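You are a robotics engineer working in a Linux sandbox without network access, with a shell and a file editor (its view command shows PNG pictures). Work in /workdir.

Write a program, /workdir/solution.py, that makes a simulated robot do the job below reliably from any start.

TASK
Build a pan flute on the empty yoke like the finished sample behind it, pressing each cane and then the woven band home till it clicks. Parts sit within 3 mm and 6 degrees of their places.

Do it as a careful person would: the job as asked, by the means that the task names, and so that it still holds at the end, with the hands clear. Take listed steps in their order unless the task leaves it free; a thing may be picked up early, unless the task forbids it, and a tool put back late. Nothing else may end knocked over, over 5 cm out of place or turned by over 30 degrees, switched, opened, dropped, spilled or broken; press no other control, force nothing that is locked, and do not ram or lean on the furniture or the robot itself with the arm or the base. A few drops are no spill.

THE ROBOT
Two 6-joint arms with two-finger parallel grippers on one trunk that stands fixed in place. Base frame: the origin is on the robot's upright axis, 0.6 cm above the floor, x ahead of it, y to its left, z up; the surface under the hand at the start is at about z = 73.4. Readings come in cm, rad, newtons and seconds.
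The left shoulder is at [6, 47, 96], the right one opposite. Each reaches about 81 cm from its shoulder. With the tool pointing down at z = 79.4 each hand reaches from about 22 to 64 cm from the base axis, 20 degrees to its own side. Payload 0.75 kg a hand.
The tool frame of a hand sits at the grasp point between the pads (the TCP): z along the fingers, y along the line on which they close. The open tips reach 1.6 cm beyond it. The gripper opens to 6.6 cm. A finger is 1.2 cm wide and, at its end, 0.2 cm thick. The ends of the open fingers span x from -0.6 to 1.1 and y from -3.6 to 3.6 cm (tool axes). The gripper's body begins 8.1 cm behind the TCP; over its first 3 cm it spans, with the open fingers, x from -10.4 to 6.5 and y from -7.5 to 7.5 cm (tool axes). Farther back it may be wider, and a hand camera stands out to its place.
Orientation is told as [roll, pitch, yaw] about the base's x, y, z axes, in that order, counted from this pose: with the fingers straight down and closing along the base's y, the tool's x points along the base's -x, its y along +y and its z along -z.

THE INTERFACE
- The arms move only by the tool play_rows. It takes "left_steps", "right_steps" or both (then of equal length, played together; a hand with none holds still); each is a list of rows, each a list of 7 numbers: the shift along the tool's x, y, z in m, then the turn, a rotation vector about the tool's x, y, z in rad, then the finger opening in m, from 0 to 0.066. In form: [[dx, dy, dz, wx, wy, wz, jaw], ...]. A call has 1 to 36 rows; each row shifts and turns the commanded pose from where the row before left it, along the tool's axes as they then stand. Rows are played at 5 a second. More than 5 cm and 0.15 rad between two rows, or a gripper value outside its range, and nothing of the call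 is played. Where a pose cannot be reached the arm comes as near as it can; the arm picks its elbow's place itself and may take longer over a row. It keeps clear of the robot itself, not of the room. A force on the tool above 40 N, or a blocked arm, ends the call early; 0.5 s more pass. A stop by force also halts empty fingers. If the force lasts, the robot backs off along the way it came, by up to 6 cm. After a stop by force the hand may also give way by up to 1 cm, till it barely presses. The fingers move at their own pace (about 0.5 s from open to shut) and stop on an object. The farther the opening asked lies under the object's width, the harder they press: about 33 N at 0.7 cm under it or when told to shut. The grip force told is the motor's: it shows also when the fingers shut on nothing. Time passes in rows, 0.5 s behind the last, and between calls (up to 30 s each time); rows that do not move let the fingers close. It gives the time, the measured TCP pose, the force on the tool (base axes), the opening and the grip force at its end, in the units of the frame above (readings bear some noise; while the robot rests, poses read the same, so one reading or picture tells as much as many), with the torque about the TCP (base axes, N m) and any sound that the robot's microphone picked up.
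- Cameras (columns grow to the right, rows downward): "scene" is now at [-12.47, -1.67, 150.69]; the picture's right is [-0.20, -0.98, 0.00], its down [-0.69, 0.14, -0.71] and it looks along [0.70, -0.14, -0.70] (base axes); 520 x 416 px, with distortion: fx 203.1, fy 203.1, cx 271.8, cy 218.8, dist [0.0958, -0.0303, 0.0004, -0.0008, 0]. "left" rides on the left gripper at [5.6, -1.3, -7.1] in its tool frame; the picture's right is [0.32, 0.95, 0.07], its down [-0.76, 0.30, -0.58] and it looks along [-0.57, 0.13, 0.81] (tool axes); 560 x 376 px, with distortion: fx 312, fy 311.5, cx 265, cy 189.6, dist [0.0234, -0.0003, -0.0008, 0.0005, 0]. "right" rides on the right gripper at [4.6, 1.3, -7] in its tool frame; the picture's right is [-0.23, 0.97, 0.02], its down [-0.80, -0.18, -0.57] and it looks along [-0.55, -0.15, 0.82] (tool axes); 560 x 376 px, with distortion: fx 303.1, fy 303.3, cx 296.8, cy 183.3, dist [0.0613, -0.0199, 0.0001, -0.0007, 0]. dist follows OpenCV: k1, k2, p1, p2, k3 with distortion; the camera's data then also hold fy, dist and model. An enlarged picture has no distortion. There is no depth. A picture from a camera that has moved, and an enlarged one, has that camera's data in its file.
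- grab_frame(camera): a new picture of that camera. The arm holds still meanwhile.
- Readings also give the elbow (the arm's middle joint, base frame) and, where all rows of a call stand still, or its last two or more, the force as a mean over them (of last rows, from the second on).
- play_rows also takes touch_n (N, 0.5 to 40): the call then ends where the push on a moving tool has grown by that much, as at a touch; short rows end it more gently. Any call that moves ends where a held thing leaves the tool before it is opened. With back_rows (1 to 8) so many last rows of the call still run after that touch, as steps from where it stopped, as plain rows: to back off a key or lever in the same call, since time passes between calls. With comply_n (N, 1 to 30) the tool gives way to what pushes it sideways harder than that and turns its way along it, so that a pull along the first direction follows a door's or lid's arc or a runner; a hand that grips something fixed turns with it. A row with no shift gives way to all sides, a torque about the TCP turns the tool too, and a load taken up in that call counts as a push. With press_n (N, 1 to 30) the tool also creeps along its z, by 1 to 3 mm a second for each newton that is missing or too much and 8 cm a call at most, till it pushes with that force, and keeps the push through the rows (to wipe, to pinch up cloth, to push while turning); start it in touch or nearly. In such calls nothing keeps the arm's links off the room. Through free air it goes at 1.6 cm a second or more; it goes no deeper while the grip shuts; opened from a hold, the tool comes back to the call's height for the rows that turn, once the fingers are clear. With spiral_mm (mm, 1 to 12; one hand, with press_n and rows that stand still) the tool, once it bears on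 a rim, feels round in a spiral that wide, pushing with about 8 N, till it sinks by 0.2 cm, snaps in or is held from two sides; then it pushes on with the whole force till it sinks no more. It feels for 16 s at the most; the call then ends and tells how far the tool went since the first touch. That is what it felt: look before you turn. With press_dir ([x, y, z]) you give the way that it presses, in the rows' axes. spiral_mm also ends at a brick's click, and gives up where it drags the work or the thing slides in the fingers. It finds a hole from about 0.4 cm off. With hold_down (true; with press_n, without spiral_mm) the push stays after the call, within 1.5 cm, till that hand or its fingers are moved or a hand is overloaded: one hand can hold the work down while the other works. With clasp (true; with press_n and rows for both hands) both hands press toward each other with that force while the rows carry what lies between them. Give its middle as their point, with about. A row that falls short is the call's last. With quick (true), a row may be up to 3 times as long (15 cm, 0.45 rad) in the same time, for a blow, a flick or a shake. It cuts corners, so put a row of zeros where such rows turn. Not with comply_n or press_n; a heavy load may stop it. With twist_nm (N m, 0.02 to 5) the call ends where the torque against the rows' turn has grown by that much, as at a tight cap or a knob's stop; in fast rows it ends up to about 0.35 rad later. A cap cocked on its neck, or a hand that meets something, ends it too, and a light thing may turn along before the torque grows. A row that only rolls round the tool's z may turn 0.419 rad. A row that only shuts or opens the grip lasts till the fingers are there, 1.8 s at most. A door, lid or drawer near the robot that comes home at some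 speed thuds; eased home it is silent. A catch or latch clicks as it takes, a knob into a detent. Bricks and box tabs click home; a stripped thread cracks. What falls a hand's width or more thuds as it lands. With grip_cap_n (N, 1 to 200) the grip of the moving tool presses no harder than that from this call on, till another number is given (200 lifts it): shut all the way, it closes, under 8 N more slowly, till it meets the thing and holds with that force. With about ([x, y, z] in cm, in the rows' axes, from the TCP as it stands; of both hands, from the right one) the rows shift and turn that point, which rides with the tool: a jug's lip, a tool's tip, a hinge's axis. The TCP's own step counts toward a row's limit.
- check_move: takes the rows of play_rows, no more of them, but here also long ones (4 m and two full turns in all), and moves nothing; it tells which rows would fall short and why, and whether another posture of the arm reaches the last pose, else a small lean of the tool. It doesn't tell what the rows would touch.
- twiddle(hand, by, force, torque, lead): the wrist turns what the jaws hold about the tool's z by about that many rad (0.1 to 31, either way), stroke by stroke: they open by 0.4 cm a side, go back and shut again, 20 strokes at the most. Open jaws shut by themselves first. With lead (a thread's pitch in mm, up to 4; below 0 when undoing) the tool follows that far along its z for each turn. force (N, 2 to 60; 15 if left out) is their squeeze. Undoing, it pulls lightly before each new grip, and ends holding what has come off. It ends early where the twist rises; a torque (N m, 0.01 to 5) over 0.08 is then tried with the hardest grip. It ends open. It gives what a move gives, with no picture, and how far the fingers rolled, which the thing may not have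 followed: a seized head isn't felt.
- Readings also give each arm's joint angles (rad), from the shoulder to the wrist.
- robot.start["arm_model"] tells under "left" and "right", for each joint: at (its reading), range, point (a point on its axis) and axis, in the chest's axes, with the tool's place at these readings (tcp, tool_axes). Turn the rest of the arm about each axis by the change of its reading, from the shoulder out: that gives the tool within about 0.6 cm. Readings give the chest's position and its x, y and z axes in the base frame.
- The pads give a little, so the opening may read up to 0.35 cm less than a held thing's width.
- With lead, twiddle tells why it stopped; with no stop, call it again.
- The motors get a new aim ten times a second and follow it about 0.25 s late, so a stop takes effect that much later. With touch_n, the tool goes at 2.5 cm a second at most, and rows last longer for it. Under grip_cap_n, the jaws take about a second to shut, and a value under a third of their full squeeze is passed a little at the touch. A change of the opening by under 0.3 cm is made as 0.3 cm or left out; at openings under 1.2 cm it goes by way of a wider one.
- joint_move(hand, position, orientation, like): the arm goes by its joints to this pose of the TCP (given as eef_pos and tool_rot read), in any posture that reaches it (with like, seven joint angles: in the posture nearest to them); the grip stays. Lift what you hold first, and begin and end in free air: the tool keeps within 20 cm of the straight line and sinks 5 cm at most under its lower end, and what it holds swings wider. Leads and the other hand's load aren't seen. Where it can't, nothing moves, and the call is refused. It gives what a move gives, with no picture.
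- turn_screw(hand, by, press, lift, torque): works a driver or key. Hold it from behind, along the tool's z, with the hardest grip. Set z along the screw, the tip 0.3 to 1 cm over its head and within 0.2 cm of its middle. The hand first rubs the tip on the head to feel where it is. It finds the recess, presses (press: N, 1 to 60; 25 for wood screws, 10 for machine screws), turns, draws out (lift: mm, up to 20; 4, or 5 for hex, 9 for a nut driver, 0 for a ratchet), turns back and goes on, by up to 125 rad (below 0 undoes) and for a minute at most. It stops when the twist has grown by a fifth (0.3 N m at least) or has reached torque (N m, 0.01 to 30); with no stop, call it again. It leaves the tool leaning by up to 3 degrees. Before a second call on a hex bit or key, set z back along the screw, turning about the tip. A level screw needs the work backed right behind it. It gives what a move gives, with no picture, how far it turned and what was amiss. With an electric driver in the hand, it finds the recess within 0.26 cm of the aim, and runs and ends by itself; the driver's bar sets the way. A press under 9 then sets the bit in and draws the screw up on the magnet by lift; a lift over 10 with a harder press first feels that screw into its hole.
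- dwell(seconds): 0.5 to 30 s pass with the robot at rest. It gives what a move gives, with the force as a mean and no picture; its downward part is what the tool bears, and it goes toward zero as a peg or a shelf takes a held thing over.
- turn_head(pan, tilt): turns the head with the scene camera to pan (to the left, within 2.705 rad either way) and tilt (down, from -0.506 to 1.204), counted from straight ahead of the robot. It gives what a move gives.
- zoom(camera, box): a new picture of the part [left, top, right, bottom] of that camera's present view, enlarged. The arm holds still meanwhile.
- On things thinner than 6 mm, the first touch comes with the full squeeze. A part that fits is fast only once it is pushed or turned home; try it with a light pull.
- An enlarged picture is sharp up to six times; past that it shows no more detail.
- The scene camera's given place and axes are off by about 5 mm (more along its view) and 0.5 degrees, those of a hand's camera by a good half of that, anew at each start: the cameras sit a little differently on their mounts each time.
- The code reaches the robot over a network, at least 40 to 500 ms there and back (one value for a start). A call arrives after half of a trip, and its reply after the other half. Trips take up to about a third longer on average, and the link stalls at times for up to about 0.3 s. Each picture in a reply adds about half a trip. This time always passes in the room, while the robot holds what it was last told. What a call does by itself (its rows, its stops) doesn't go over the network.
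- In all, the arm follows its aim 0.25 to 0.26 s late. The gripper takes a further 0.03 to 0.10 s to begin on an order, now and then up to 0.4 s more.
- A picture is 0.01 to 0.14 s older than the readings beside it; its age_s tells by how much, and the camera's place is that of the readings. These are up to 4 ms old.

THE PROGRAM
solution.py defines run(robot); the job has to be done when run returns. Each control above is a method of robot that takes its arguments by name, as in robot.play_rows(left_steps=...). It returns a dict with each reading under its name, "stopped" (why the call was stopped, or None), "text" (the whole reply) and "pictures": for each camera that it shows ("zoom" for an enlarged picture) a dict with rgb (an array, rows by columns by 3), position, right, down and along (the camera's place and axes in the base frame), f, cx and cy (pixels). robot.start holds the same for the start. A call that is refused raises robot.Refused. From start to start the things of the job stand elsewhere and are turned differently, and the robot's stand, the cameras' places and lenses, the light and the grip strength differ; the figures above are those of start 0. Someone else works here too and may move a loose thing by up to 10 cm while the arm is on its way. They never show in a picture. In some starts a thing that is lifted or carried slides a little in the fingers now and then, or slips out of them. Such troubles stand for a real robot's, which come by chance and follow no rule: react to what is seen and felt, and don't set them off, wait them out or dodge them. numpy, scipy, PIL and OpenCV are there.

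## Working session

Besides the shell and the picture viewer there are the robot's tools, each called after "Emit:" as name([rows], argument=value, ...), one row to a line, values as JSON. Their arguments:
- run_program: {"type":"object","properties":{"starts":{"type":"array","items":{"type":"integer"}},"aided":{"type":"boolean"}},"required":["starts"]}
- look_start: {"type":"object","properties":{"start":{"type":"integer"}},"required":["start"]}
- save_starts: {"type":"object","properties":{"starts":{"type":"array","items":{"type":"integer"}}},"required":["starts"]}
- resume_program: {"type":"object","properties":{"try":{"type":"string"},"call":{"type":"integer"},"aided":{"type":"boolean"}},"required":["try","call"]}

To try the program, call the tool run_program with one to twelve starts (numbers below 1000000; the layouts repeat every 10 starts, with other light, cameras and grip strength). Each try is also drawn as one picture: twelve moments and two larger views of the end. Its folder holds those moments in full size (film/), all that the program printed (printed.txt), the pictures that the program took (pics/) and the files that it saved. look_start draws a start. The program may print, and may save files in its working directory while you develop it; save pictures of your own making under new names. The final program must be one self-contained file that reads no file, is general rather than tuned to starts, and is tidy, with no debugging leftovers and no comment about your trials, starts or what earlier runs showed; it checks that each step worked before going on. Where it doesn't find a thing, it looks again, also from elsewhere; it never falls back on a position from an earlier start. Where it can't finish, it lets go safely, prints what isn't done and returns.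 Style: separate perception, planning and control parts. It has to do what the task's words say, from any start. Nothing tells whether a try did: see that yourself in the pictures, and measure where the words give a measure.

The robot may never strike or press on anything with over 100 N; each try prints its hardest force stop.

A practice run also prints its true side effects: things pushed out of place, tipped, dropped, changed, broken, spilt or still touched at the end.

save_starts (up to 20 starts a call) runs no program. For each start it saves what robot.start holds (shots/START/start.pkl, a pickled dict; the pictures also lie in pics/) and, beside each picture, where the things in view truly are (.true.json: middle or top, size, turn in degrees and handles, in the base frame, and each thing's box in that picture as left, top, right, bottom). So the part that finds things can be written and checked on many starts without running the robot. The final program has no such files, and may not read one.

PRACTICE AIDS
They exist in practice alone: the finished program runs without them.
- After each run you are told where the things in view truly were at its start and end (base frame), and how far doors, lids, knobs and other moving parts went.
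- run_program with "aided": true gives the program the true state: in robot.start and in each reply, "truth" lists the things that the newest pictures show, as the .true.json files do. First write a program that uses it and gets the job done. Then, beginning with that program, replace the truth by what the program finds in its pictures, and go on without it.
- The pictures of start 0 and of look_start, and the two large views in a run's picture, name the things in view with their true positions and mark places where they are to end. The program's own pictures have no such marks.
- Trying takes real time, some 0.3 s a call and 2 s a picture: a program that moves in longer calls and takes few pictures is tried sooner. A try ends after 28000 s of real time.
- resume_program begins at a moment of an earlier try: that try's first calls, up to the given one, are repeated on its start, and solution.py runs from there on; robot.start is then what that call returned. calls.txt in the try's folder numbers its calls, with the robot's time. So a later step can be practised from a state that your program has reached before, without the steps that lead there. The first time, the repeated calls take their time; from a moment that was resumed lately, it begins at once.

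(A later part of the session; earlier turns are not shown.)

```bash
cd /workdir && ls -la . src dev runs && wc -l src/*.py && cat src/00_head.py src/10_parts.py src/15_hand.py
```

```text
.:
total 80
drwxr-xr-x  8 agent agent  4096 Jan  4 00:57 .
drwxr-xr-x 22 root  root   4096 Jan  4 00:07 ..
drwxr-xr-x  2 agent agent  4096 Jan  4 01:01 dev
drwxr-xr-x  2 agent agent  4096 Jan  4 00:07 pics
drwxr-xr-x 10 agent agent  4096 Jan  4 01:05 runs
drwxr-xr-x 62 agent agent  4096 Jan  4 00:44 shots
-rw-r--r--  1 agent agent 41555 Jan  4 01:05 solution.py
drwxr-xr-x  2 agent agent  4096 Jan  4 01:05 src
drwxr-xr-x  3 agent agent  4096 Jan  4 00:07 start0

dev:
total 512572
drwxr-xr-x 2 agent agent      4096 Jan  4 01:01 .
drwxr-xr-x 8 agent agent      4096 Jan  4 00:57 ..
-rw-r--r-- 1 agent agent      2062 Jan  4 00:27 base.py
-rw-r--r-- 1 agent agent 513068552 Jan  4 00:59 bundle.pkl
-rw-r--r-- 1 agent agent      4386 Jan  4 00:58 bundle.py
-rw-r--r-- 1 agent agent       975 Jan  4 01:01 exp_common.py
-rw-r--r-- 1 agent agent      1799 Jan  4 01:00 fingers.py
-rw-r--r-- 1 agent agent   1447395 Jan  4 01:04 m.png
-rw-r--r-- 1 agent agent   3243735 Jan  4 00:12 m_left.png
-rw-r--r-- 1 agent agent   3327991 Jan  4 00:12 m_right.png
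-rw-r--r-- 1 agent agent   3731919 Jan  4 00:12 m_scene.png
-rw-r--r-- 1 agent agent       742 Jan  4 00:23 mont.py
-rw-r--r-- 1 agent agent       609 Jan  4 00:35 rec.py
-rw-r--r-- 1 agent agent      1409 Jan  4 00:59 tools.py

runs:
total 40
drwxr-xr-x 10 agent agent 4096 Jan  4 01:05 .
drwxr-xr-x  8 agent agent 4096 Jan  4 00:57 ..
drwxr-xr-x  4 agent agent 4096 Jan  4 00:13 002_start0
drwxr-xr-x  4 agent agent 4096 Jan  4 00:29 003_start0
drwxr-xr-x  4 agent agent 4096 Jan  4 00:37 004_start0
drwxr-xr-x  4 agent agent 4096 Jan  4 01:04 007_start0
drwxr-xr-x  4 agent agent 4096 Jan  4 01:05 008_start25
drwxr-xr-x  4 agent agent 4096 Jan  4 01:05 008_start7
drwxr-xr-x  4 agent agent 4096 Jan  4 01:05 008_start8
drwxr-xr-x  4 agent agent 4096 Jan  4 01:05 008_start9

src:
total 60
drwxr-xr-x 2 agent agent  4096 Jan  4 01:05 .
drwxr-xr-x 8 agent agent  4096 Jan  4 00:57 ..
-rw-r--r-- 1 agent agent  6105 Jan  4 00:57 00_head.py
-rw-r--r-- 1 agent agent  2180 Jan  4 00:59 10_parts.py
-rw-r--r-- 1 agent agent  1908 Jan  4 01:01 15_hand.py
-rw-r--r-- 1 agent agent 11596 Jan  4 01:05 20_fit.py
-rw-r--r-- 1 agent agent  9435 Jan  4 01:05 30_see.py
-rw-r--r-- 1 agent agent  3441 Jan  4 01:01 40_kin.py
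-rw-r--r-- 1 agent agent  4339 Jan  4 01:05 60_arm.py
  153 src/00_head.py
   38 src/10_parts.py
   44 src/15_hand.py
  219 src/20_fit.py
  186 src/30_see.py
   70 src/40_kin.py
   87 src/60_arm.py
  797 total
"""Builds a pan flute: seven canes go into the yoke, then the woven band goes over them.

Lengths are in cm, angles in rad and forces in N. A pose is a 4 x 4 matrix in the base frame.
"""
import itertools

import cv2
import numpy as np
from scipy.optimize import linear_sum_assignment
from scipy.spatial.transform import Rotation

# ======================================================================================
# Geometry
# ======================================================================================

X, Y, Z = np.eye(3)
DEG = np.pi / 180


def unit(v):
    return v / np.maximum(np.linalg.norm(v, axis=-1, keepdims=True), 1e-12)


def spin(vector):
    return Rotation.from_rotvec(vector).as_matrix()


def spin_of(matrix):
    return Rotation.from_matrix(matrix).as_rotvec()


def angle_between(a, b):
    return float(np.arccos(np.clip(unit(a) @ unit(b), -1, 1)))


def align(a, b):
    """The smallest rotation that turns direction a into direction b."""
    return spin(unit(np.cross(a, b)) * angle_between(a, b))


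def pose(place=(0, 0, 0), axes=np.eye(3)):
    result = np.eye(4)
    result[:3, :3], result[:3, 3] = axes, place
    return result


def inverse(frame):
    return pose(-frame[:3, :3].T @ frame[:3, 3], frame[:3, :3].T)


def carry(frame, points):
    return np.asarray(points, float) @ frame[:3, :3].T + frame[:3, 3]


def turn_about(point, axes):
    """The motion that applies a rotation about a fixed point."""
    return pose(point - axes @ point, axes)


def skew(v):
    return np.cross(np.eye(3), v)


class Shape:
    """A rigid body in its own frame.

    boxes: (low corner, high corner); posts: upright cones (x, y, z0, z1, r0, r1);
    rings: level circles on its surface (x, y, z, r); lines: other edges (from, to).
    """

    def __init__(self, boxes=(), posts=(), rings=(), lines=(), spacing=0.3):
        self.boxes = [(np.minimum(a, b), np.maximum(a, b)) for a, b in boxes]
        self.posts, self.spacing = list(posts), spacing
        lines, rings = list(lines), list(rings)
        for low, high in self.boxes:
            corners = np.array(list(itertools.product(*zip(low, high))))
            lines += [(corners[i], corners[i | bit])
                      for i in range(8) for bit in (1, 2, 4) if not i & bit]
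        for x, y, z0, z1, r0, r1 in self.posts:
            rings += [ring for ring in ((x, y, z0, r0), (x, y, z1, r1)) if ring not in rings]
        self.edges = [self._line(*line) for line in lines] + [self._ring(*ring) for ring in rings]

    def _line(self, a, b):
        a, b = np.array(a, float), np.array(b, float)
        count = max(1, round(np.linalg.norm(b - a) / self.spacing))
        steps = (np.arange(count)[:, None] + 0.5) / count
        return np.hstack([a + steps * (b - a), np.tile(unit(b - a), (count, 1))])

    def _ring(self, x, y, z, r):
        turns = np.linspace(0, 2 * np.pi, max(10, round(7 * r / self.spacing)), endpoint=False)
        outward = np.column_stack([np.cos(turns), np.sin(turns), 0 * turns])
        return np.hstack([(x, y, z) + r * outward, np.cross(Z, outward)])

    def outline(self, eye):
        """Points on all edges and silhouettes for an eye there, and their directions."""
        edges = list(self.edges)
        for x, y, z0, z1, r0, r1 in self.posts:
            slope = (r1 - r0) / (z1 - z0)
            cosine = (r0 + slope * (eye[2] - z0)) / max(np.hypot(eye[0] - x, eye[1] - y), 1e-6)
            for side in (-1, 1) if abs(cosine) < 1 else ():
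                turn = np.arctan2(eye[1] - y, eye[0] - x) + side * np.arccos(cosine)
                outward = np.array([np.cos(turn), np.sin(turn), 0])
                edges.append(self._line((x, y, z0) + r0 * outward, (x, y, z1) + r1 * outward))
        return np.hsplit(np.vstack(edges), 2)

    def hides(self, points, eye, skin=0.015):
        """Which of the points the body hides from the eye."""
        ray = eye - points
        ray[np.abs(ray) < 1e-9] = 1e-9
        hidden = np.zeros(len(points), bool)
        for low, high in self.boxes:
            a, b = (low + skin - points) / ray, (high - skin - points) / ray
            enter, leave = np.minimum(a, b).max(1), np.maximum(a, b).min(1)
            hidden |= np.maximum(enter, 0) < np.minimum(leave, 1)
        for x, y, z0, z1, r0, r1 in self.posts:
            a, b = (z0 + skin - points[:, 2]) / ray[:, 2], (z1 - skin - points[:, 2]) / ray[:, 2]
            enter, leave = np.maximum(np.minimum(a, b), 0), np.minimum(np.maximum(a, b), 1)
            slope = (r1 - r0) / (z1 - z0)
            offset, radius = points[:, :2] - (x, y), r0 - skin + slope * (points[:, 2] - z0)
            square = (ray[:, :2] ** 2).sum(1) - (slope * ray[:, 2]) ** 2
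            linear = (offset * ray[:, :2]).sum(1) - radius * slope * ray[:, 2]
            constant = (offset ** 2).sum(1) - radius ** 2
            for t in (enter, leave, np.clip(-linear / (square + 1e-12), enter, leave)):
                hidden |= (enter < leave) & ((square * t + 2 * linear) * t + constant < 0)
        return hidden

    def distance(self, points):
        """How far each point lies outside the body; negative inside."""
        gaps = [np.maximum(low - points, points - high) for low, high in self.boxes]
        for x, y, z0, z1, r0, r1 in self.posts:
            gaps.append(np.column_stack([np.hypot(points[:, 0] - x, points[:, 1] - y) - max(r0, r1),
                                         np.maximum(z0 - points[:, 2], points[:, 2] - z1)]))
        return np.min([np.linalg.norm(np.maximum(gap, 0), axis=1) + np.minimum(gap.max(1), 0)
                       for gap in gaps], axis=0)


class Body:
    """A shape at a pose."""

    def __init__(self, shape, frame=None, name=""):
        self.shape, self.frame, self.name = shape, frame, name

    def at(self, frame):
        return Body(self.shape, frame, self.name)

    def hides(self, points, eye):
        local = inverse(self.frame)
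        return self.shape.hides(carry(local, points), carry(local, eye))

    def distance(self, points):
        return self.shape.distance(carry(inverse(self.frame), points))


# ======================================================================================
# The parts. Their frames have x along the row of holes, from wide to narrow, and z up.
# ======================================================================================

CANE_NAMES = ("red", "orange", "yellow", "green", "teal", "blue", "purple")
CANE_LENGTHS = (16.5, 14.7, 13.1, 12.3, 11.0, 9.8, 8.7)
CANE_RADII = (0.95, 0.91, 0.87, 0.83, 0.79, 0.75, 0.71)
HOLES = (-6.36, -4.0, -1.72, 0.48, 2.6, 4.64, 6.6)
COLLAR_LOW, COLLAR_HIGH = 3.6, 4.3
YOKE_LOW, YOKE_TOP, BAND_SEAT, PEG_TOP, PEG_X = 3.1, 4.4, 5.1, 6.3, 8.5
BAND_HEIGHT, BAND_WIDTH = 1.6, 3.0
RACK_TOP, RACK_FLOOR, RACK_PITCH = 2.6, 0.5, 5.2
SIDES = (-1, 1)

STAND = Shape(
    boxes=[((-13, -3.5, 0), (13, 3.5, 0.68))]
    + [((s * 7.92, -2.38, 0.68), (s * 10.5, 2.38, YOKE_LOW)) for s in SIDES]
    + [((s * 9.6, -2.38, YOKE_LOW), (s * 10.5, 2.38, 4.1)) for s in SIDES]
    + [((s * 7.92, t * 1.6, YOKE_LOW), (s * 9.6, t * 2.38, 4.1)) for s in SIDES for t in SIDES],
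    rings=[(s * 11.9, 0, 0.68, 0.38) for s in SIDES])
YOKE = Shape(
    boxes=[((-9.5, -1.49, YOKE_LOW), (9.5, 1.49, YOKE_TOP))],
    posts=[(s * PEG_X, 0, *part) for s in SIDES for part in
           ((YOKE_TOP, BAND_SEAT, 0.64, 0.64), (BAND_SEAT, 6.05, 0.34, 0.34), (6.05, PEG_TOP, 0.34, 0.15))],
    rings=[(x, 0, YOKE_TOP, r + 0.03) for x, r in zip(HOLES, CANE_RADII)], spacing=0.22)
RACK = Shape(boxes=[((-10.5, -2.5, 0), (10.5, 2.5, RACK_TOP))],
             rings=[(s * 9.7, s * 1.7, RACK_TOP, 0.38) for s in SIDES])
BAND = Shape(
    boxes=[((-9.5, -BAND_WIDTH / 2, 0), (9.5, BAND_WIDTH / 2, BAND_HEIGHT))],
    rings=[(x, 0, z, r + 0.055) for x, r in zip(HOLES, CANE_RADII) for z in (0, BAND_HEIGHT)]
    + [(s * PEG_X, 0, z, 0.37) for s in SIDES for z in (0, BAND_HEIGHT)], spacing=0.22)
CANES = [Shape(posts=[(0, 0, 0, 0.1, r - 0.1, r), (0, 0, 0.1, COLLAR_LOW, r, r),
                      (0, 0, COLLAR_LOW, COLLAR_HIGH, r + 0.2, r + 0.2),
                      (0, 0, COLLAR_HIGH, length - 0.24, r, r),
                      (0, 0, length - 0.24, length, r, r - 0.22)], spacing=0.15)
         for length, r in zip(CANE_LENGTHS, CANE_RADII)]


# ======================================================================================
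# The gripper, in its tool frame
# ======================================================================================

OPEN = 6.6
TIP = np.array([0.34, 0.0, 1.6])
# Cross-sections of a finger: z, least x, greatest x, inner and outer face beyond the opening.
FINGER = np.array([(1.6, -0.14, 0.82, 0.0, 0.25), (-1.4, -1.2, 1.44, 0.28, 1.49),
                   (-4.3, -2.5, 2.1, 0.65, 2.8), (-5.5, -3.0, 3.1, 0.8, 2.9),
                   (-7.2, -2.1, 2.1, 0.9, 2.9)])
PALM = [((-2.1, -7.5, -10.2), (3.1, 7.5, -7.2)), ((-3.8, -1.6, -13.6), (1.4, 1.6, -8.6)),
        ((-11.4, -2.6, -14.2), (-3.8, 2.6, -9.6)), ((-2.8, -2.8, -20.0), (2.8, 2.8, -13.6))]


def finger_section(z):
    return [np.interp(-z, -FINGER[:, 0], FINGER[:, k]) for k in range(1, 5)]


def finger_points(jaw, side, levels):
    return np.array([(x, side * (jaw / 2 + y), z) for z in levels
                     for cut in [finger_section(z)] for x in cut[:2] for y in cut[2:]])


def fingertip_shape(jaw):
    """The edges of the fingertips that stand out in the hand's own camera."""
    lines = []
    for side in SIDES:
        corners = finger_points(jaw - 0.03, side, FINGER[:2, 0])
        lines += [corners[[0, 2]], corners[[3, 7]], corners[[0, 4]]]
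    return Shape(lines=lines, spacing=0.1)


def hand_shape(jaw, camera):
    """Boxes round the fingers, the palm and the camera at that pose."""
    middle = carry(camera, -Z)
    boxes = PALM + [(middle - 1.1, middle + 1.1)]
    for front, back in itertools.pairwise((1.6, 0.8, 0.0, -1.4, -3.0, -4.5, -7.2)):
        low, high, _, outer = finger_section(max(back, -5.5))
        inner = finger_section(front)[2]
        boxes += [((low, side * (jaw / 2 + inner), back), (high, side * (jaw / 2 + outer), front))
                  for side in SIDES]
    return Shape(boxes, spacing=1.2)
```

```bash
cd /workdir && cat src/20_fit.py src/30_see.py
```

```text
# ======================================================================================
# Perception: laying the edges of known shapes on pictures
# ======================================================================================

class View:
    """An undistorted picture with its camera; `blind` marks pixels that tell nothing."""

    BINS = 12

    def __init__(self, picture):
        self.focal = np.array([picture["f"], picture.get("fy", picture["f"])], float)
        self.centre = np.array([picture["cx"], picture["cy"]], float)
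        axes = np.column_stack([picture[axis] for axis in ("right", "down", "along")])
        self.frame = pose(picture["position"], spin(spin_of(axes)))
        self.rgb = np.asarray(picture["rgb"], np.float32)
        self.size = np.array(self.rgb.shape[1::-1])
        self.lens = np.array(picture.get("dist", np.zeros(5)), float)
        if self.lens.any():
            matrix = np.diag([*self.focal, 1.0])
            matrix[:2, 2] = self.centre
            maps = cv2.initUndistortRectifyMap(matrix, self.lens, None, matrix,
                                               self.rgb.shape[1::-1], cv2.CV_32FC1)
            self.rgb = cv2.remap(self.rgb, *maps, cv2.INTER_CUBIC, borderMode=cv2.BORDER_REPLICATE)
        self.smooth = cv2.GaussianBlur(self.rgb, (0, 0), 0.9)
        self.slopes = [cv2.Scharr(self.smooth, -1, *order) / 32 for order in ((1, 0), (0, 1))]
        strength = np.sqrt((self.slopes[0] ** 2 + self.slopes[1] ** 2).sum(2))
        self.faint = float(np.clip(3.5 * np.percentile(strength, 35), 2.5, 7.0))
        self.blind = np.zeros(self.rgb.shape[:2], np.uint8)
        self._gaps = None

    @property
    def eye(self):
        return self.frame[:3, 3]

    def project(self, points):
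        local = (points - self.eye) @ self.frame[:3, :3]
        return self.centre + self.focal * local[..., :2] / np.maximum(local[..., 2:], 0.3)

    def raw_pixels(self, points):
        """Where the points lie in the camera's own, distorted picture."""
        flat = np.clip((self.project(points) - self.centre) / self.focal, -1.4, 1.4)
        r2 = (flat ** 2).sum(-1, keepdims=True)
        return self.centre + self.focal * flat * (1 + self.lens[0] * r2 + self.lens[1] * r2 ** 2)

    def cells(self, pixels):
        whole = np.clip(np.rint(pixels), 0, self.size - 1).astype(int)
        return whole[..., 1], whole[..., 0]

    def shows(self, pixels):
        inside = ((pixels > 3) & (pixels < self.size - 4)).all(-1)
        return inside & (self.blind[self.cells(pixels)] == 0)

    @staticmethod
    def sample(image, pixels):
        return cv2.remap(image, pixels.astype(np.float32), None, cv2.INTER_CUBIC)

    def edge_gaps(self):
        """For each direction, the distance of each pixel from an edge that runs that way."""
        if self._gaps is None:
            dx, dy = self.slopes
            xx, yy, xy = (dx * dx).sum(2), (dy * dy).sum(2), (dx * dy).sum(2)
            across, strength = 0.5 * np.arctan2(2 * xy, xx - yy), 50 * np.sqrt(xx + yy)
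            edges = cv2.Canny(np.int16(strength * np.cos(across)), np.int16(strength * np.sin(across)),
                              50 * self.faint, 90 * self.faint, L2gradient=True) > 0
            edges &= self.blind == 0
            edges[[0, -1]] = edges[:, [0, -1]] = False
            runs = (np.abs(np.cos(across - k * np.pi / self.BINS)) < 0.3 for k in range(self.BINS))
            self._gaps = np.array([cv2.distanceTransform(np.uint8(~(edges & run)), cv2.DIST_L2, 3)
                                   for run in runs])
            self._gaps[:, [0, -1]] = self._gaps[:, :, [0, -1]] = 99
        return self._gaps

    def edges_near(self, pixels, normals, reach):
        """Offset along each normal to the likeliest edge within reach, and how clear it is."""
        steps = np.arange(-np.ceil(reach) - 1, np.ceil(reach) + 1.1, 0.5)
        track = pixels[:, None] + steps[:, None] * normals[:, None]
        profile = np.linalg.norm(sum(self.sample(slope, track) * normals[:, None, [k]]
                                     for k, slope in enumerate(self.slopes)), axis=2)
        before, here, after = profile[:, :-2], profile[:, 1:-1], profile[:, 2:]
        peaks = (here >= before) & (here > after) & (here > self.faint)
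        clarity = peaks * here / (here + self.faint)
        best = np.arange(len(pixels)), (clarity * np.exp(-(steps[1:-1] / reach) ** 2)).argmax(1)
        bend = np.minimum(before[best] - 2 * here[best] + after[best], -1e-6)
        fine = np.clip(0.25 * (before[best] - after[best]) / bend, -0.5, 0.5)
        return steps[1:-1][best[1]] + fine, clarity[best]


class Doubt:
    """How far a pose may be off: the covariance of a shift and a turn about a pivot."""

    def __init__(self, pivot, shift, turn, axes=np.eye(3)):
        self.pivot = np.array(pivot, float)
        root = np.kron(np.eye(2), axes) * np.r_[np.ones(3) * shift, np.ones(3) * turn]
        self.spread = root @ root.T + 1e-10 * np.eye(6)

    def __add__(self, other):
        lever = np.eye(6)
        lever[:3, 3:] = skew(other.pivot - self.pivot)
        total = Doubt(self.pivot, 0, 0)
        total.spread = self.spread + lever @ other.spread @ lever.T
        return total

    def motion(self, step):
        return pose(step[:3]) @ turn_about(self.pivot, spin(step[3:]))


class Fit:
    """Finds the rigid motion that lays the edges of some bodies on those in the views.

    motion: what takes the bodies from where they were expected to where they are seen.
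    counts, support: for each view, how many edge points show and what share was found.
    """

    def __init__(self, bodies, views, doubt, screens=(), tries=4000):
        self.bodies, self.views, self.doubt, self.screens = bodies, views, doubt, list(screens)
        starts = [np.zeros(6)] + (self._search(tries) if tries else [])
        rough = max((self._settle(step, (5, 3, 2)) for step in starts), key=lambda found: found[0])
        self.score, self.step, self.support, self.spread = self._settle(rough[1], (2.5, 1.8, 1.5))
        self.motion = doubt.motion(self.step)
        self.frame = self.motion @ bodies[0].frame
        self.counts = [len(self._visible(view, self.step)[0]) for view in views]

    def error_at(self, point):
        """The standard error of the fitted place of a point of the bodies, by its worst way."""
        lever = np.hstack([np.eye(3), skew(self.doubt.pivot + self.step[:3] - point)])
        return float(np.sqrt(np.linalg.eigvalsh(lever @ self.spread @ lever.T)[-1]))

    def _visible(self, view, step):
        """Edge points and directions, before the motion, that the view shows after it."""
        motion = self.doubt.motion(step)
        moved = [body.at(motion @ body.frame) for body in self.bodies]
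        outlines = [body.shape.outline(carry(inverse(body.frame), view.eye)) for body in moved]
        points = np.vstack([carry(body.frame, p) for body, (p, _) in zip(moved, outlines)])
        runs = np.vstack([t @ body.frame[:3, :3].T for body, (_, t) in zip(moved, outlines)])
        keep = view.shows(view.project(points)) & ((points - view.eye) @ view.frame[:3, 2] > 2)
        points, runs = points[keep], runs[keep]
        for body in moved + self.screens:
            keep = ~body.hides(points, view.eye)
            points, runs = points[keep], runs[keep]
        return carry(inverse(motion), points), runs @ motion[:3, :3]

    def _search(self, tries):
        """A few distinct motions that fit roughly, by annealed random search."""
        random = np.random.default_rng(0)
        root = np.linalg.cholesky(self.doubt.spread)
        samples, stiffness = [], np.zeros((6, 6))
        for view in self.views:
            points, runs = self._visible(view, np.zeros(6))
            if len(points) < 8:
                continue
            pick = random.permutation(len(points))[:220]
            points, runs = points[pick], runs[pick]
            _, normals, rates = self._linearise(view, points, runs, np.zeros(6))
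            bins = np.rint(np.arctan2(-normals[:, 0], normals[:, 1]) / np.pi * View.BINS)
            samples.append((view, points - self.doubt.pivot, bins.astype(int) % View.BINS))
            stiffness += root.T @ rates.T @ rates @ root / len(points)
        if not samples:
            return []

        def merit(draws, blur):
            steps = draws @ root.T
            turns = spin(steps[:, 3:]).transpose(0, 2, 1)
            total = -0.002 * (draws ** 2).sum(1)
            for view, arms, bins in samples:
                cells = view.cells(view.project(arms @ turns + self.doubt.pivot + steps[:, None, :3]))
                gaps = np.minimum(view.edge_gaps()[(bins, *cells)], 99)
                total += (1 / (1 + (gaps / blur) ** 2)).mean(1) / len(samples)
            return total

        def leaders(draws, blur, count):
            draws, kept = draws[np.argsort(-merit(draws, blur))], []
            while len(draws) and len(kept) < count:
                kept.append(draws[0])
                apart = draws - draws[0]
                draws = draws[((apart @ stiffness) * apart).sum(1) > blur ** 2]
            return np.array(kept)

        best = leaders(1.2 * random.normal(size=(tries, 6)), 5.0, 60)
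        for reach, blur, count in ((4.0, 4.0, 30), (2.5, 3.0, 12), (1.3, 2.0, 4)):
            wobble = np.linalg.cholesky(np.linalg.inv(stiffness / reach ** 2 + 3 * np.eye(6)))
            draws = np.repeat(best, 1200 // len(best), axis=0)
            draws += random.normal(size=draws.shape) @ wobble.T
            best = leaders(np.vstack([best, draws]), blur, count)
        return list(best @ root.T)

    def _linearise(self, view, points, runs, step):
        """Pixels and normals of edge points, and their travel per unit of further motion."""
        motion = self.doubt.motion(step)
        points, runs = carry(motion, points), runs @ motion[:3, :3].T
        pixels = view.project(points)
        normals = unit(view.project(points + 0.01 * runs) - pixels)[:, ::-1] * (-1, 1)
        rates = np.column_stack([((view.project(points + 1e-3 * axis) - pixels) * normals).sum(1)
                                 for axis in (X, Y, Z)]) / 1e-3
        arms = points - self.doubt.pivot - step[:3]
        return pixels, normals, np.hstack([rates, np.cross(arms, rates)])

    def _settle(self, step, reaches):
        """Robust least squares on the distances to the nearest edges."""
        prior = np.linalg.inv(self.doubt.spread)
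        edges = [self._visible(view, step) for view in self.views]
        for reach in np.repeat(reaches, 3):
            stiffness, pull, support = prior.copy(), -prior @ step, []
            for view, (points, runs) in zip(self.views, edges):
                if len(points) < 8:
                    support.append(0.0)
                    continue
                pixels, normals, rates = self._linearise(view, points, runs, step)
                offsets, clarity = view.edges_near(pixels, normals, reach)
                near = np.maximum(1 - (offsets / reach) ** 2, 0) * view.shows(pixels)
                weights = clarity * near ** 2
                stiffness += rates.T @ (weights[:, None] * rates)
                pull += rates.T @ (weights * offsets)
                support.append(float(np.mean(near * np.minimum(1.4 * clarity, 1))))
            change = np.linalg.solve(stiffness, pull)
            step = np.r_[step[:3] + change[:3], spin_of(spin(change[3:]) @ spin(step[3:]))]
        score = np.mean(support) - 0.002 * step @ prior @ step
        return score, step, support, np.linalg.inv(stiffness)


# ======================================================================================
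# Perception: finding the things
# ======================================================================================

TABLE_ABOUT = 73.4
WORK_AREA = ((18.0, -66.0), (78.0, 66.0))
CELL = 0.5


class Trouble(Exception):
    """A step did not work."""


class Bench:
    """What is known about the things on the table."""

    def __init__(self):
        self.table = TABLE_ABOUT
        self.stand, self.yoke, self.racks = None, None, []
        self.canes = [Body(shape, None, name + " cane") for shape, name in zip(CANES, CANE_NAMES)]
        self.band = Body(BAND, None, "band")
        self.seated = []

    def things(self, but=()):
        return [body for body in (self.stand, self.yoke, *self.racks, *self.canes, self.band)
                if body is not None and body.frame is not None and body not in but]

    def seat(self, part):
        """The pose of a cane or of the band on the finished flute."""
        if part is self.band:
            return self.yoke.frame @ pose(BAND_SEAT * Z)
        return self.yoke.frame @ pose((HOLES[self.canes.index(part)], 0, YOKE_TOP - COLLAR_LOW))


def corners(frame, low, high):
    return carry(frame, list(itertools.product(*zip(low, high))))


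def extent(body):
    return carry(body.frame, np.vstack(body.shape.edges)[:, :3])


def upright(frame):
    """A cane's pose without any spin about its own axis."""
    return pose(frame[:3, 3], align(Z, frame[:3, 2]))


class Eyes:
    """Takes pictures and keeps the bench up to date. The head camera sets the frame."""

    def __init__(self, robot, bench):
        self.robot, self.bench = robot, bench
        self.whole = {name: View(picture) for name, picture in robot.start["pictures"].items()}
        self.head_error = np.eye(4)

    def _zoom(self, camera, points, margin):
        whole = self.whole[camera]
        padded = np.vstack([points + margin * axis for axis in (X, Y, Z, -X, -Y, -Z)])
        pixels = np.clip(whole.raw_pixels(padded), 0, whole.size)
        half = whole.size * np.clip((np.ptp(pixels, axis=0) / whole.size).max(), 1 / 6, 0.94) / 2
        middle = np.clip((pixels.min(0) + pixels.max(0)) / 2, half, whole.size - half)
        box = np.rint(np.r_[middle - half, middle + half]).astype(int).tolist()
        view = View(self.robot.zoom(camera=camera, box=box)["pictures"]["zoom"])
        view.frame = whole.frame
        return view

    def from_head(self, points, margin=2.0):
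        return self._zoom("scene", points, margin)

    def from_hand(self, arm, points=None, margin=1.0):
        """A picture from a hand's camera, all of it or round the points, with its fingers masked."""
        self.whole[arm.name].frame = arm.hand @ arm.camera
        if points is None:
            view = View(self.robot.grab_frame(camera=arm.name)["pictures"][arm.name])
            view.frame = arm.hand @ arm.camera
        else:
            view = self._zoom(arm.name, points, margin)
        for side in SIDES:
            for levels in itertools.pairwise(FINGER[:4, 0]):
                outline = view.project(carry(arm.hand, finger_points(arm.width, side, levels)))
                cv2.fillConvexPoly(view.blind, cv2.convexHull(np.int32(outline)), 1)
        view.blind = cv2.dilate(view.blind, np.ones((9, 9), np.uint8))
        return view

    def mount_camera(self, arm):
        """Corrects the camera's place on the hand by where it sees the open fingertips."""
        view = self.from_hand(arm)
        view.blind[:] = 0
        fit = Fit([Body(fingertip_shape(arm.width), arm.hand)], [view], Doubt(view.eye, 0.25, 0.3 * DEG))
        if fit.support[0] > 0.65:
            arm.camera = inverse(fit.frame) @ view.frame
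        return fit.support[0] > 0.65

    def plan_view(self, height):
        """The work area from above, on a level that high over the table, as log colours."""
        (x0, y0), (x1, y1) = WORK_AREA
        grid = np.stack(np.meshgrid(np.arange(x0, x1, CELL), np.arange(y0, y1, CELL),
                                    [self.bench.table + height], indexing="ij"), -1)[:, :, 0]
        view = self.from_head(grid[::10, ::10].reshape(-1, 3))
        return np.log(np.maximum(view.sample(view.smooth, view.project(grid)), 0) + 10)

    def bars(self, mask, length, width, count):
        """Level poses on the table of the bars of that size that fill the mask best."""
        reach = np.arange(-round(length / 2 / CELL) - 4, round(length / 2 / CELL) + 5) * CELL
        offsets = np.stack(np.meshgrid(reach, reach, indexing="ij"), -1)
        yaws, fills = np.arange(0, np.pi, 3 * DEG), []
        for yaw in yaws:
            beyond = (np.abs(offsets @ spin(yaw * Z)[:2, :2]) - (length / 2, width / 2)).max(-1)
            inside, rim = np.clip(0.5 - beyond / CELL, 0, 1), (beyond > 0.5) & (beyond < 2)
            fills.append(cv2.filter2D(np.float32(mask), -1, inside / inside.sum() - 0.5 * rim / rim.sum()))
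        fill, found = np.max(fills, axis=0), []
        places = np.moveaxis(np.indices(mask.shape), 0, -1) * CELL + WORK_AREA[0]
        while len(found) < count and fill.max() > 0.3:
            cell = np.unravel_index(fill.argmax(), fill.shape)
            axes = spin(yaws[np.argmax([one[cell] for one in fills])] * Z)
            found.append(pose((*places[cell], self.bench.table), axes))
            fill[(np.abs((places - places[cell]) @ axes[:2, :2]) < (0.9 * length, 2 * width)).all(-1)] = 0
        return found

    @staticmethod
    def warm(colours):
        """Where a plan view is much warmer in colour than the table."""
        warmth = colours[..., 0] - colours[..., 2]
        return warmth - np.median(warmth) > 0.5 * (np.percentile(warmth, 98.5) - np.median(warmth))

    def find_fixtures(self):
        """Finds the yoke on its stand and the two racks, and levels the head camera by them."""
        bench, stands, racks = self.bench, [], []
        for guess in self.bars(self.warm(self.plan_view(1.5)), 22, 7, 7):
            view = self.from_head(corners(guess, (-14, -4, 0), (14, 4, 12)), 3.0)
            doubt = Doubt(guess[:3, 3], (1.5, 0.8, 0.1), (0, 0, 3 * DEG), guess[:3, :3]) \
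                + Doubt(guess[:3, 3], (0, 0, 1.5), 0.5 * DEG, align(Z, view.eye - guess[:3, 3]))
            rack = Fit([Body(RACK, guess)], [view], doubt, tries=8000)
            stand = Fit([Body(STAND, guess), Body(YOKE, guess)], [view], doubt, tries=8000)
            flipped = guess @ pose(axes=spin(np.pi * Z))
            other = Fit([Body(STAND, flipped), Body(YOKE, flipped)], [view], doubt, tries=8000)
            best = max(rack, stand, other, key=lambda fit: fit.score)
            if best.support[0] > 0.55:
                (racks if best is rack else stands).append((best, view))
            if stands and len(racks) == 2:
                break
        else:
            raise Trouble("the yoke and its two racks were not found")
        fit, view = stands[0]
        level = turn_about(view.eye, align(fit.frame[:3, 2], Z))
        self.whole["scene"].frame = level @ view.frame
        bench.stand, bench.yoke = Body(STAND, level @ fit.frame), Body(YOKE, level @ fit.frame)
        bench.table, bench.racks = bench.stand.frame[2, 3], []
        for fit, view in racks:
            view.frame, frame = level @ view.frame, level @ fit.frame
            sight = frame[:3, 3] - view.eye
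            frame = pose(view.eye + sight * (bench.table - view.eye[2]) / sight[2],
                         align(frame[:3, 2], Z) @ frame[:3, :3])
            doubt = Doubt(frame[:3, 3], (0.2, 0.2, 0.05), (0.1 * DEG, 0.1 * DEG, DEG))
            bench.racks.append(Body(RACK, Fit([Body(RACK, frame)], [view], doubt, tries=0).frame))

    def find_racked(self, canes):
        """Tells by their lengths which of these canes stands in which rack hole."""
        fits = []
        for rack in self.bench.racks:
            view = self.from_head(corners(rack.frame, (-10, -2, 0), (10, 2, 17.5)))
            for offset in np.arange(-3, 4) * RACK_PITCH / 2:
                foot = carry(rack.frame, (offset, 0, RACK_FLOOR))
                doubt = Doubt(foot, (0.1, 0.1, 0.03), (0.6 * DEG, 0.6 * DEG, 0))
                fits.append([Fit([cane.at(pose(foot))], [view], doubt, [rack], tries=0) for cane in canes])
        merits = np.array([[(fit.support[0] - 0.45) * fit.counts[0] for fit in row] for row in fits])
        for hole, k in zip(*linear_sum_assignment(-np.maximum(merits, 0))):
            canes[k].frame = fits[hole][k].frame if fits[hole][k].support[0] > 0.55 else None

    def find_band(self):
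        """Finds the band lying on the table, and which way round it is."""
        band, colours = self.bench.band, self.plan_view(BAND_HEIGHT)
        redness = colours[..., 0] - 1.5 * colours[..., 1] + 0.5 * colours[..., 2]
        redness -= np.median(redness)
        band.frame = None
        for guess in self.bars(redness > 0.5 * np.percentile(redness, 99.8), 19, 3, 3):
            view = self.from_head(extent(band.at(guess)), 3.0)
            doubt = Doubt(guess[:3, 3], (0.7, 0.7, 0.08), (0.2 * DEG, 0.2 * DEG, 3 * DEG))
            fit = max((Fit([band.at(guess @ pose(axes=spin(turn * Z)))], [view], doubt)
                       for turn in (0, np.pi)), key=lambda fit: fit.score)
            if fit.support[0] > 0.6:
                band.frame = fit.frame
                return
        raise Trouble("the band was not found")
```

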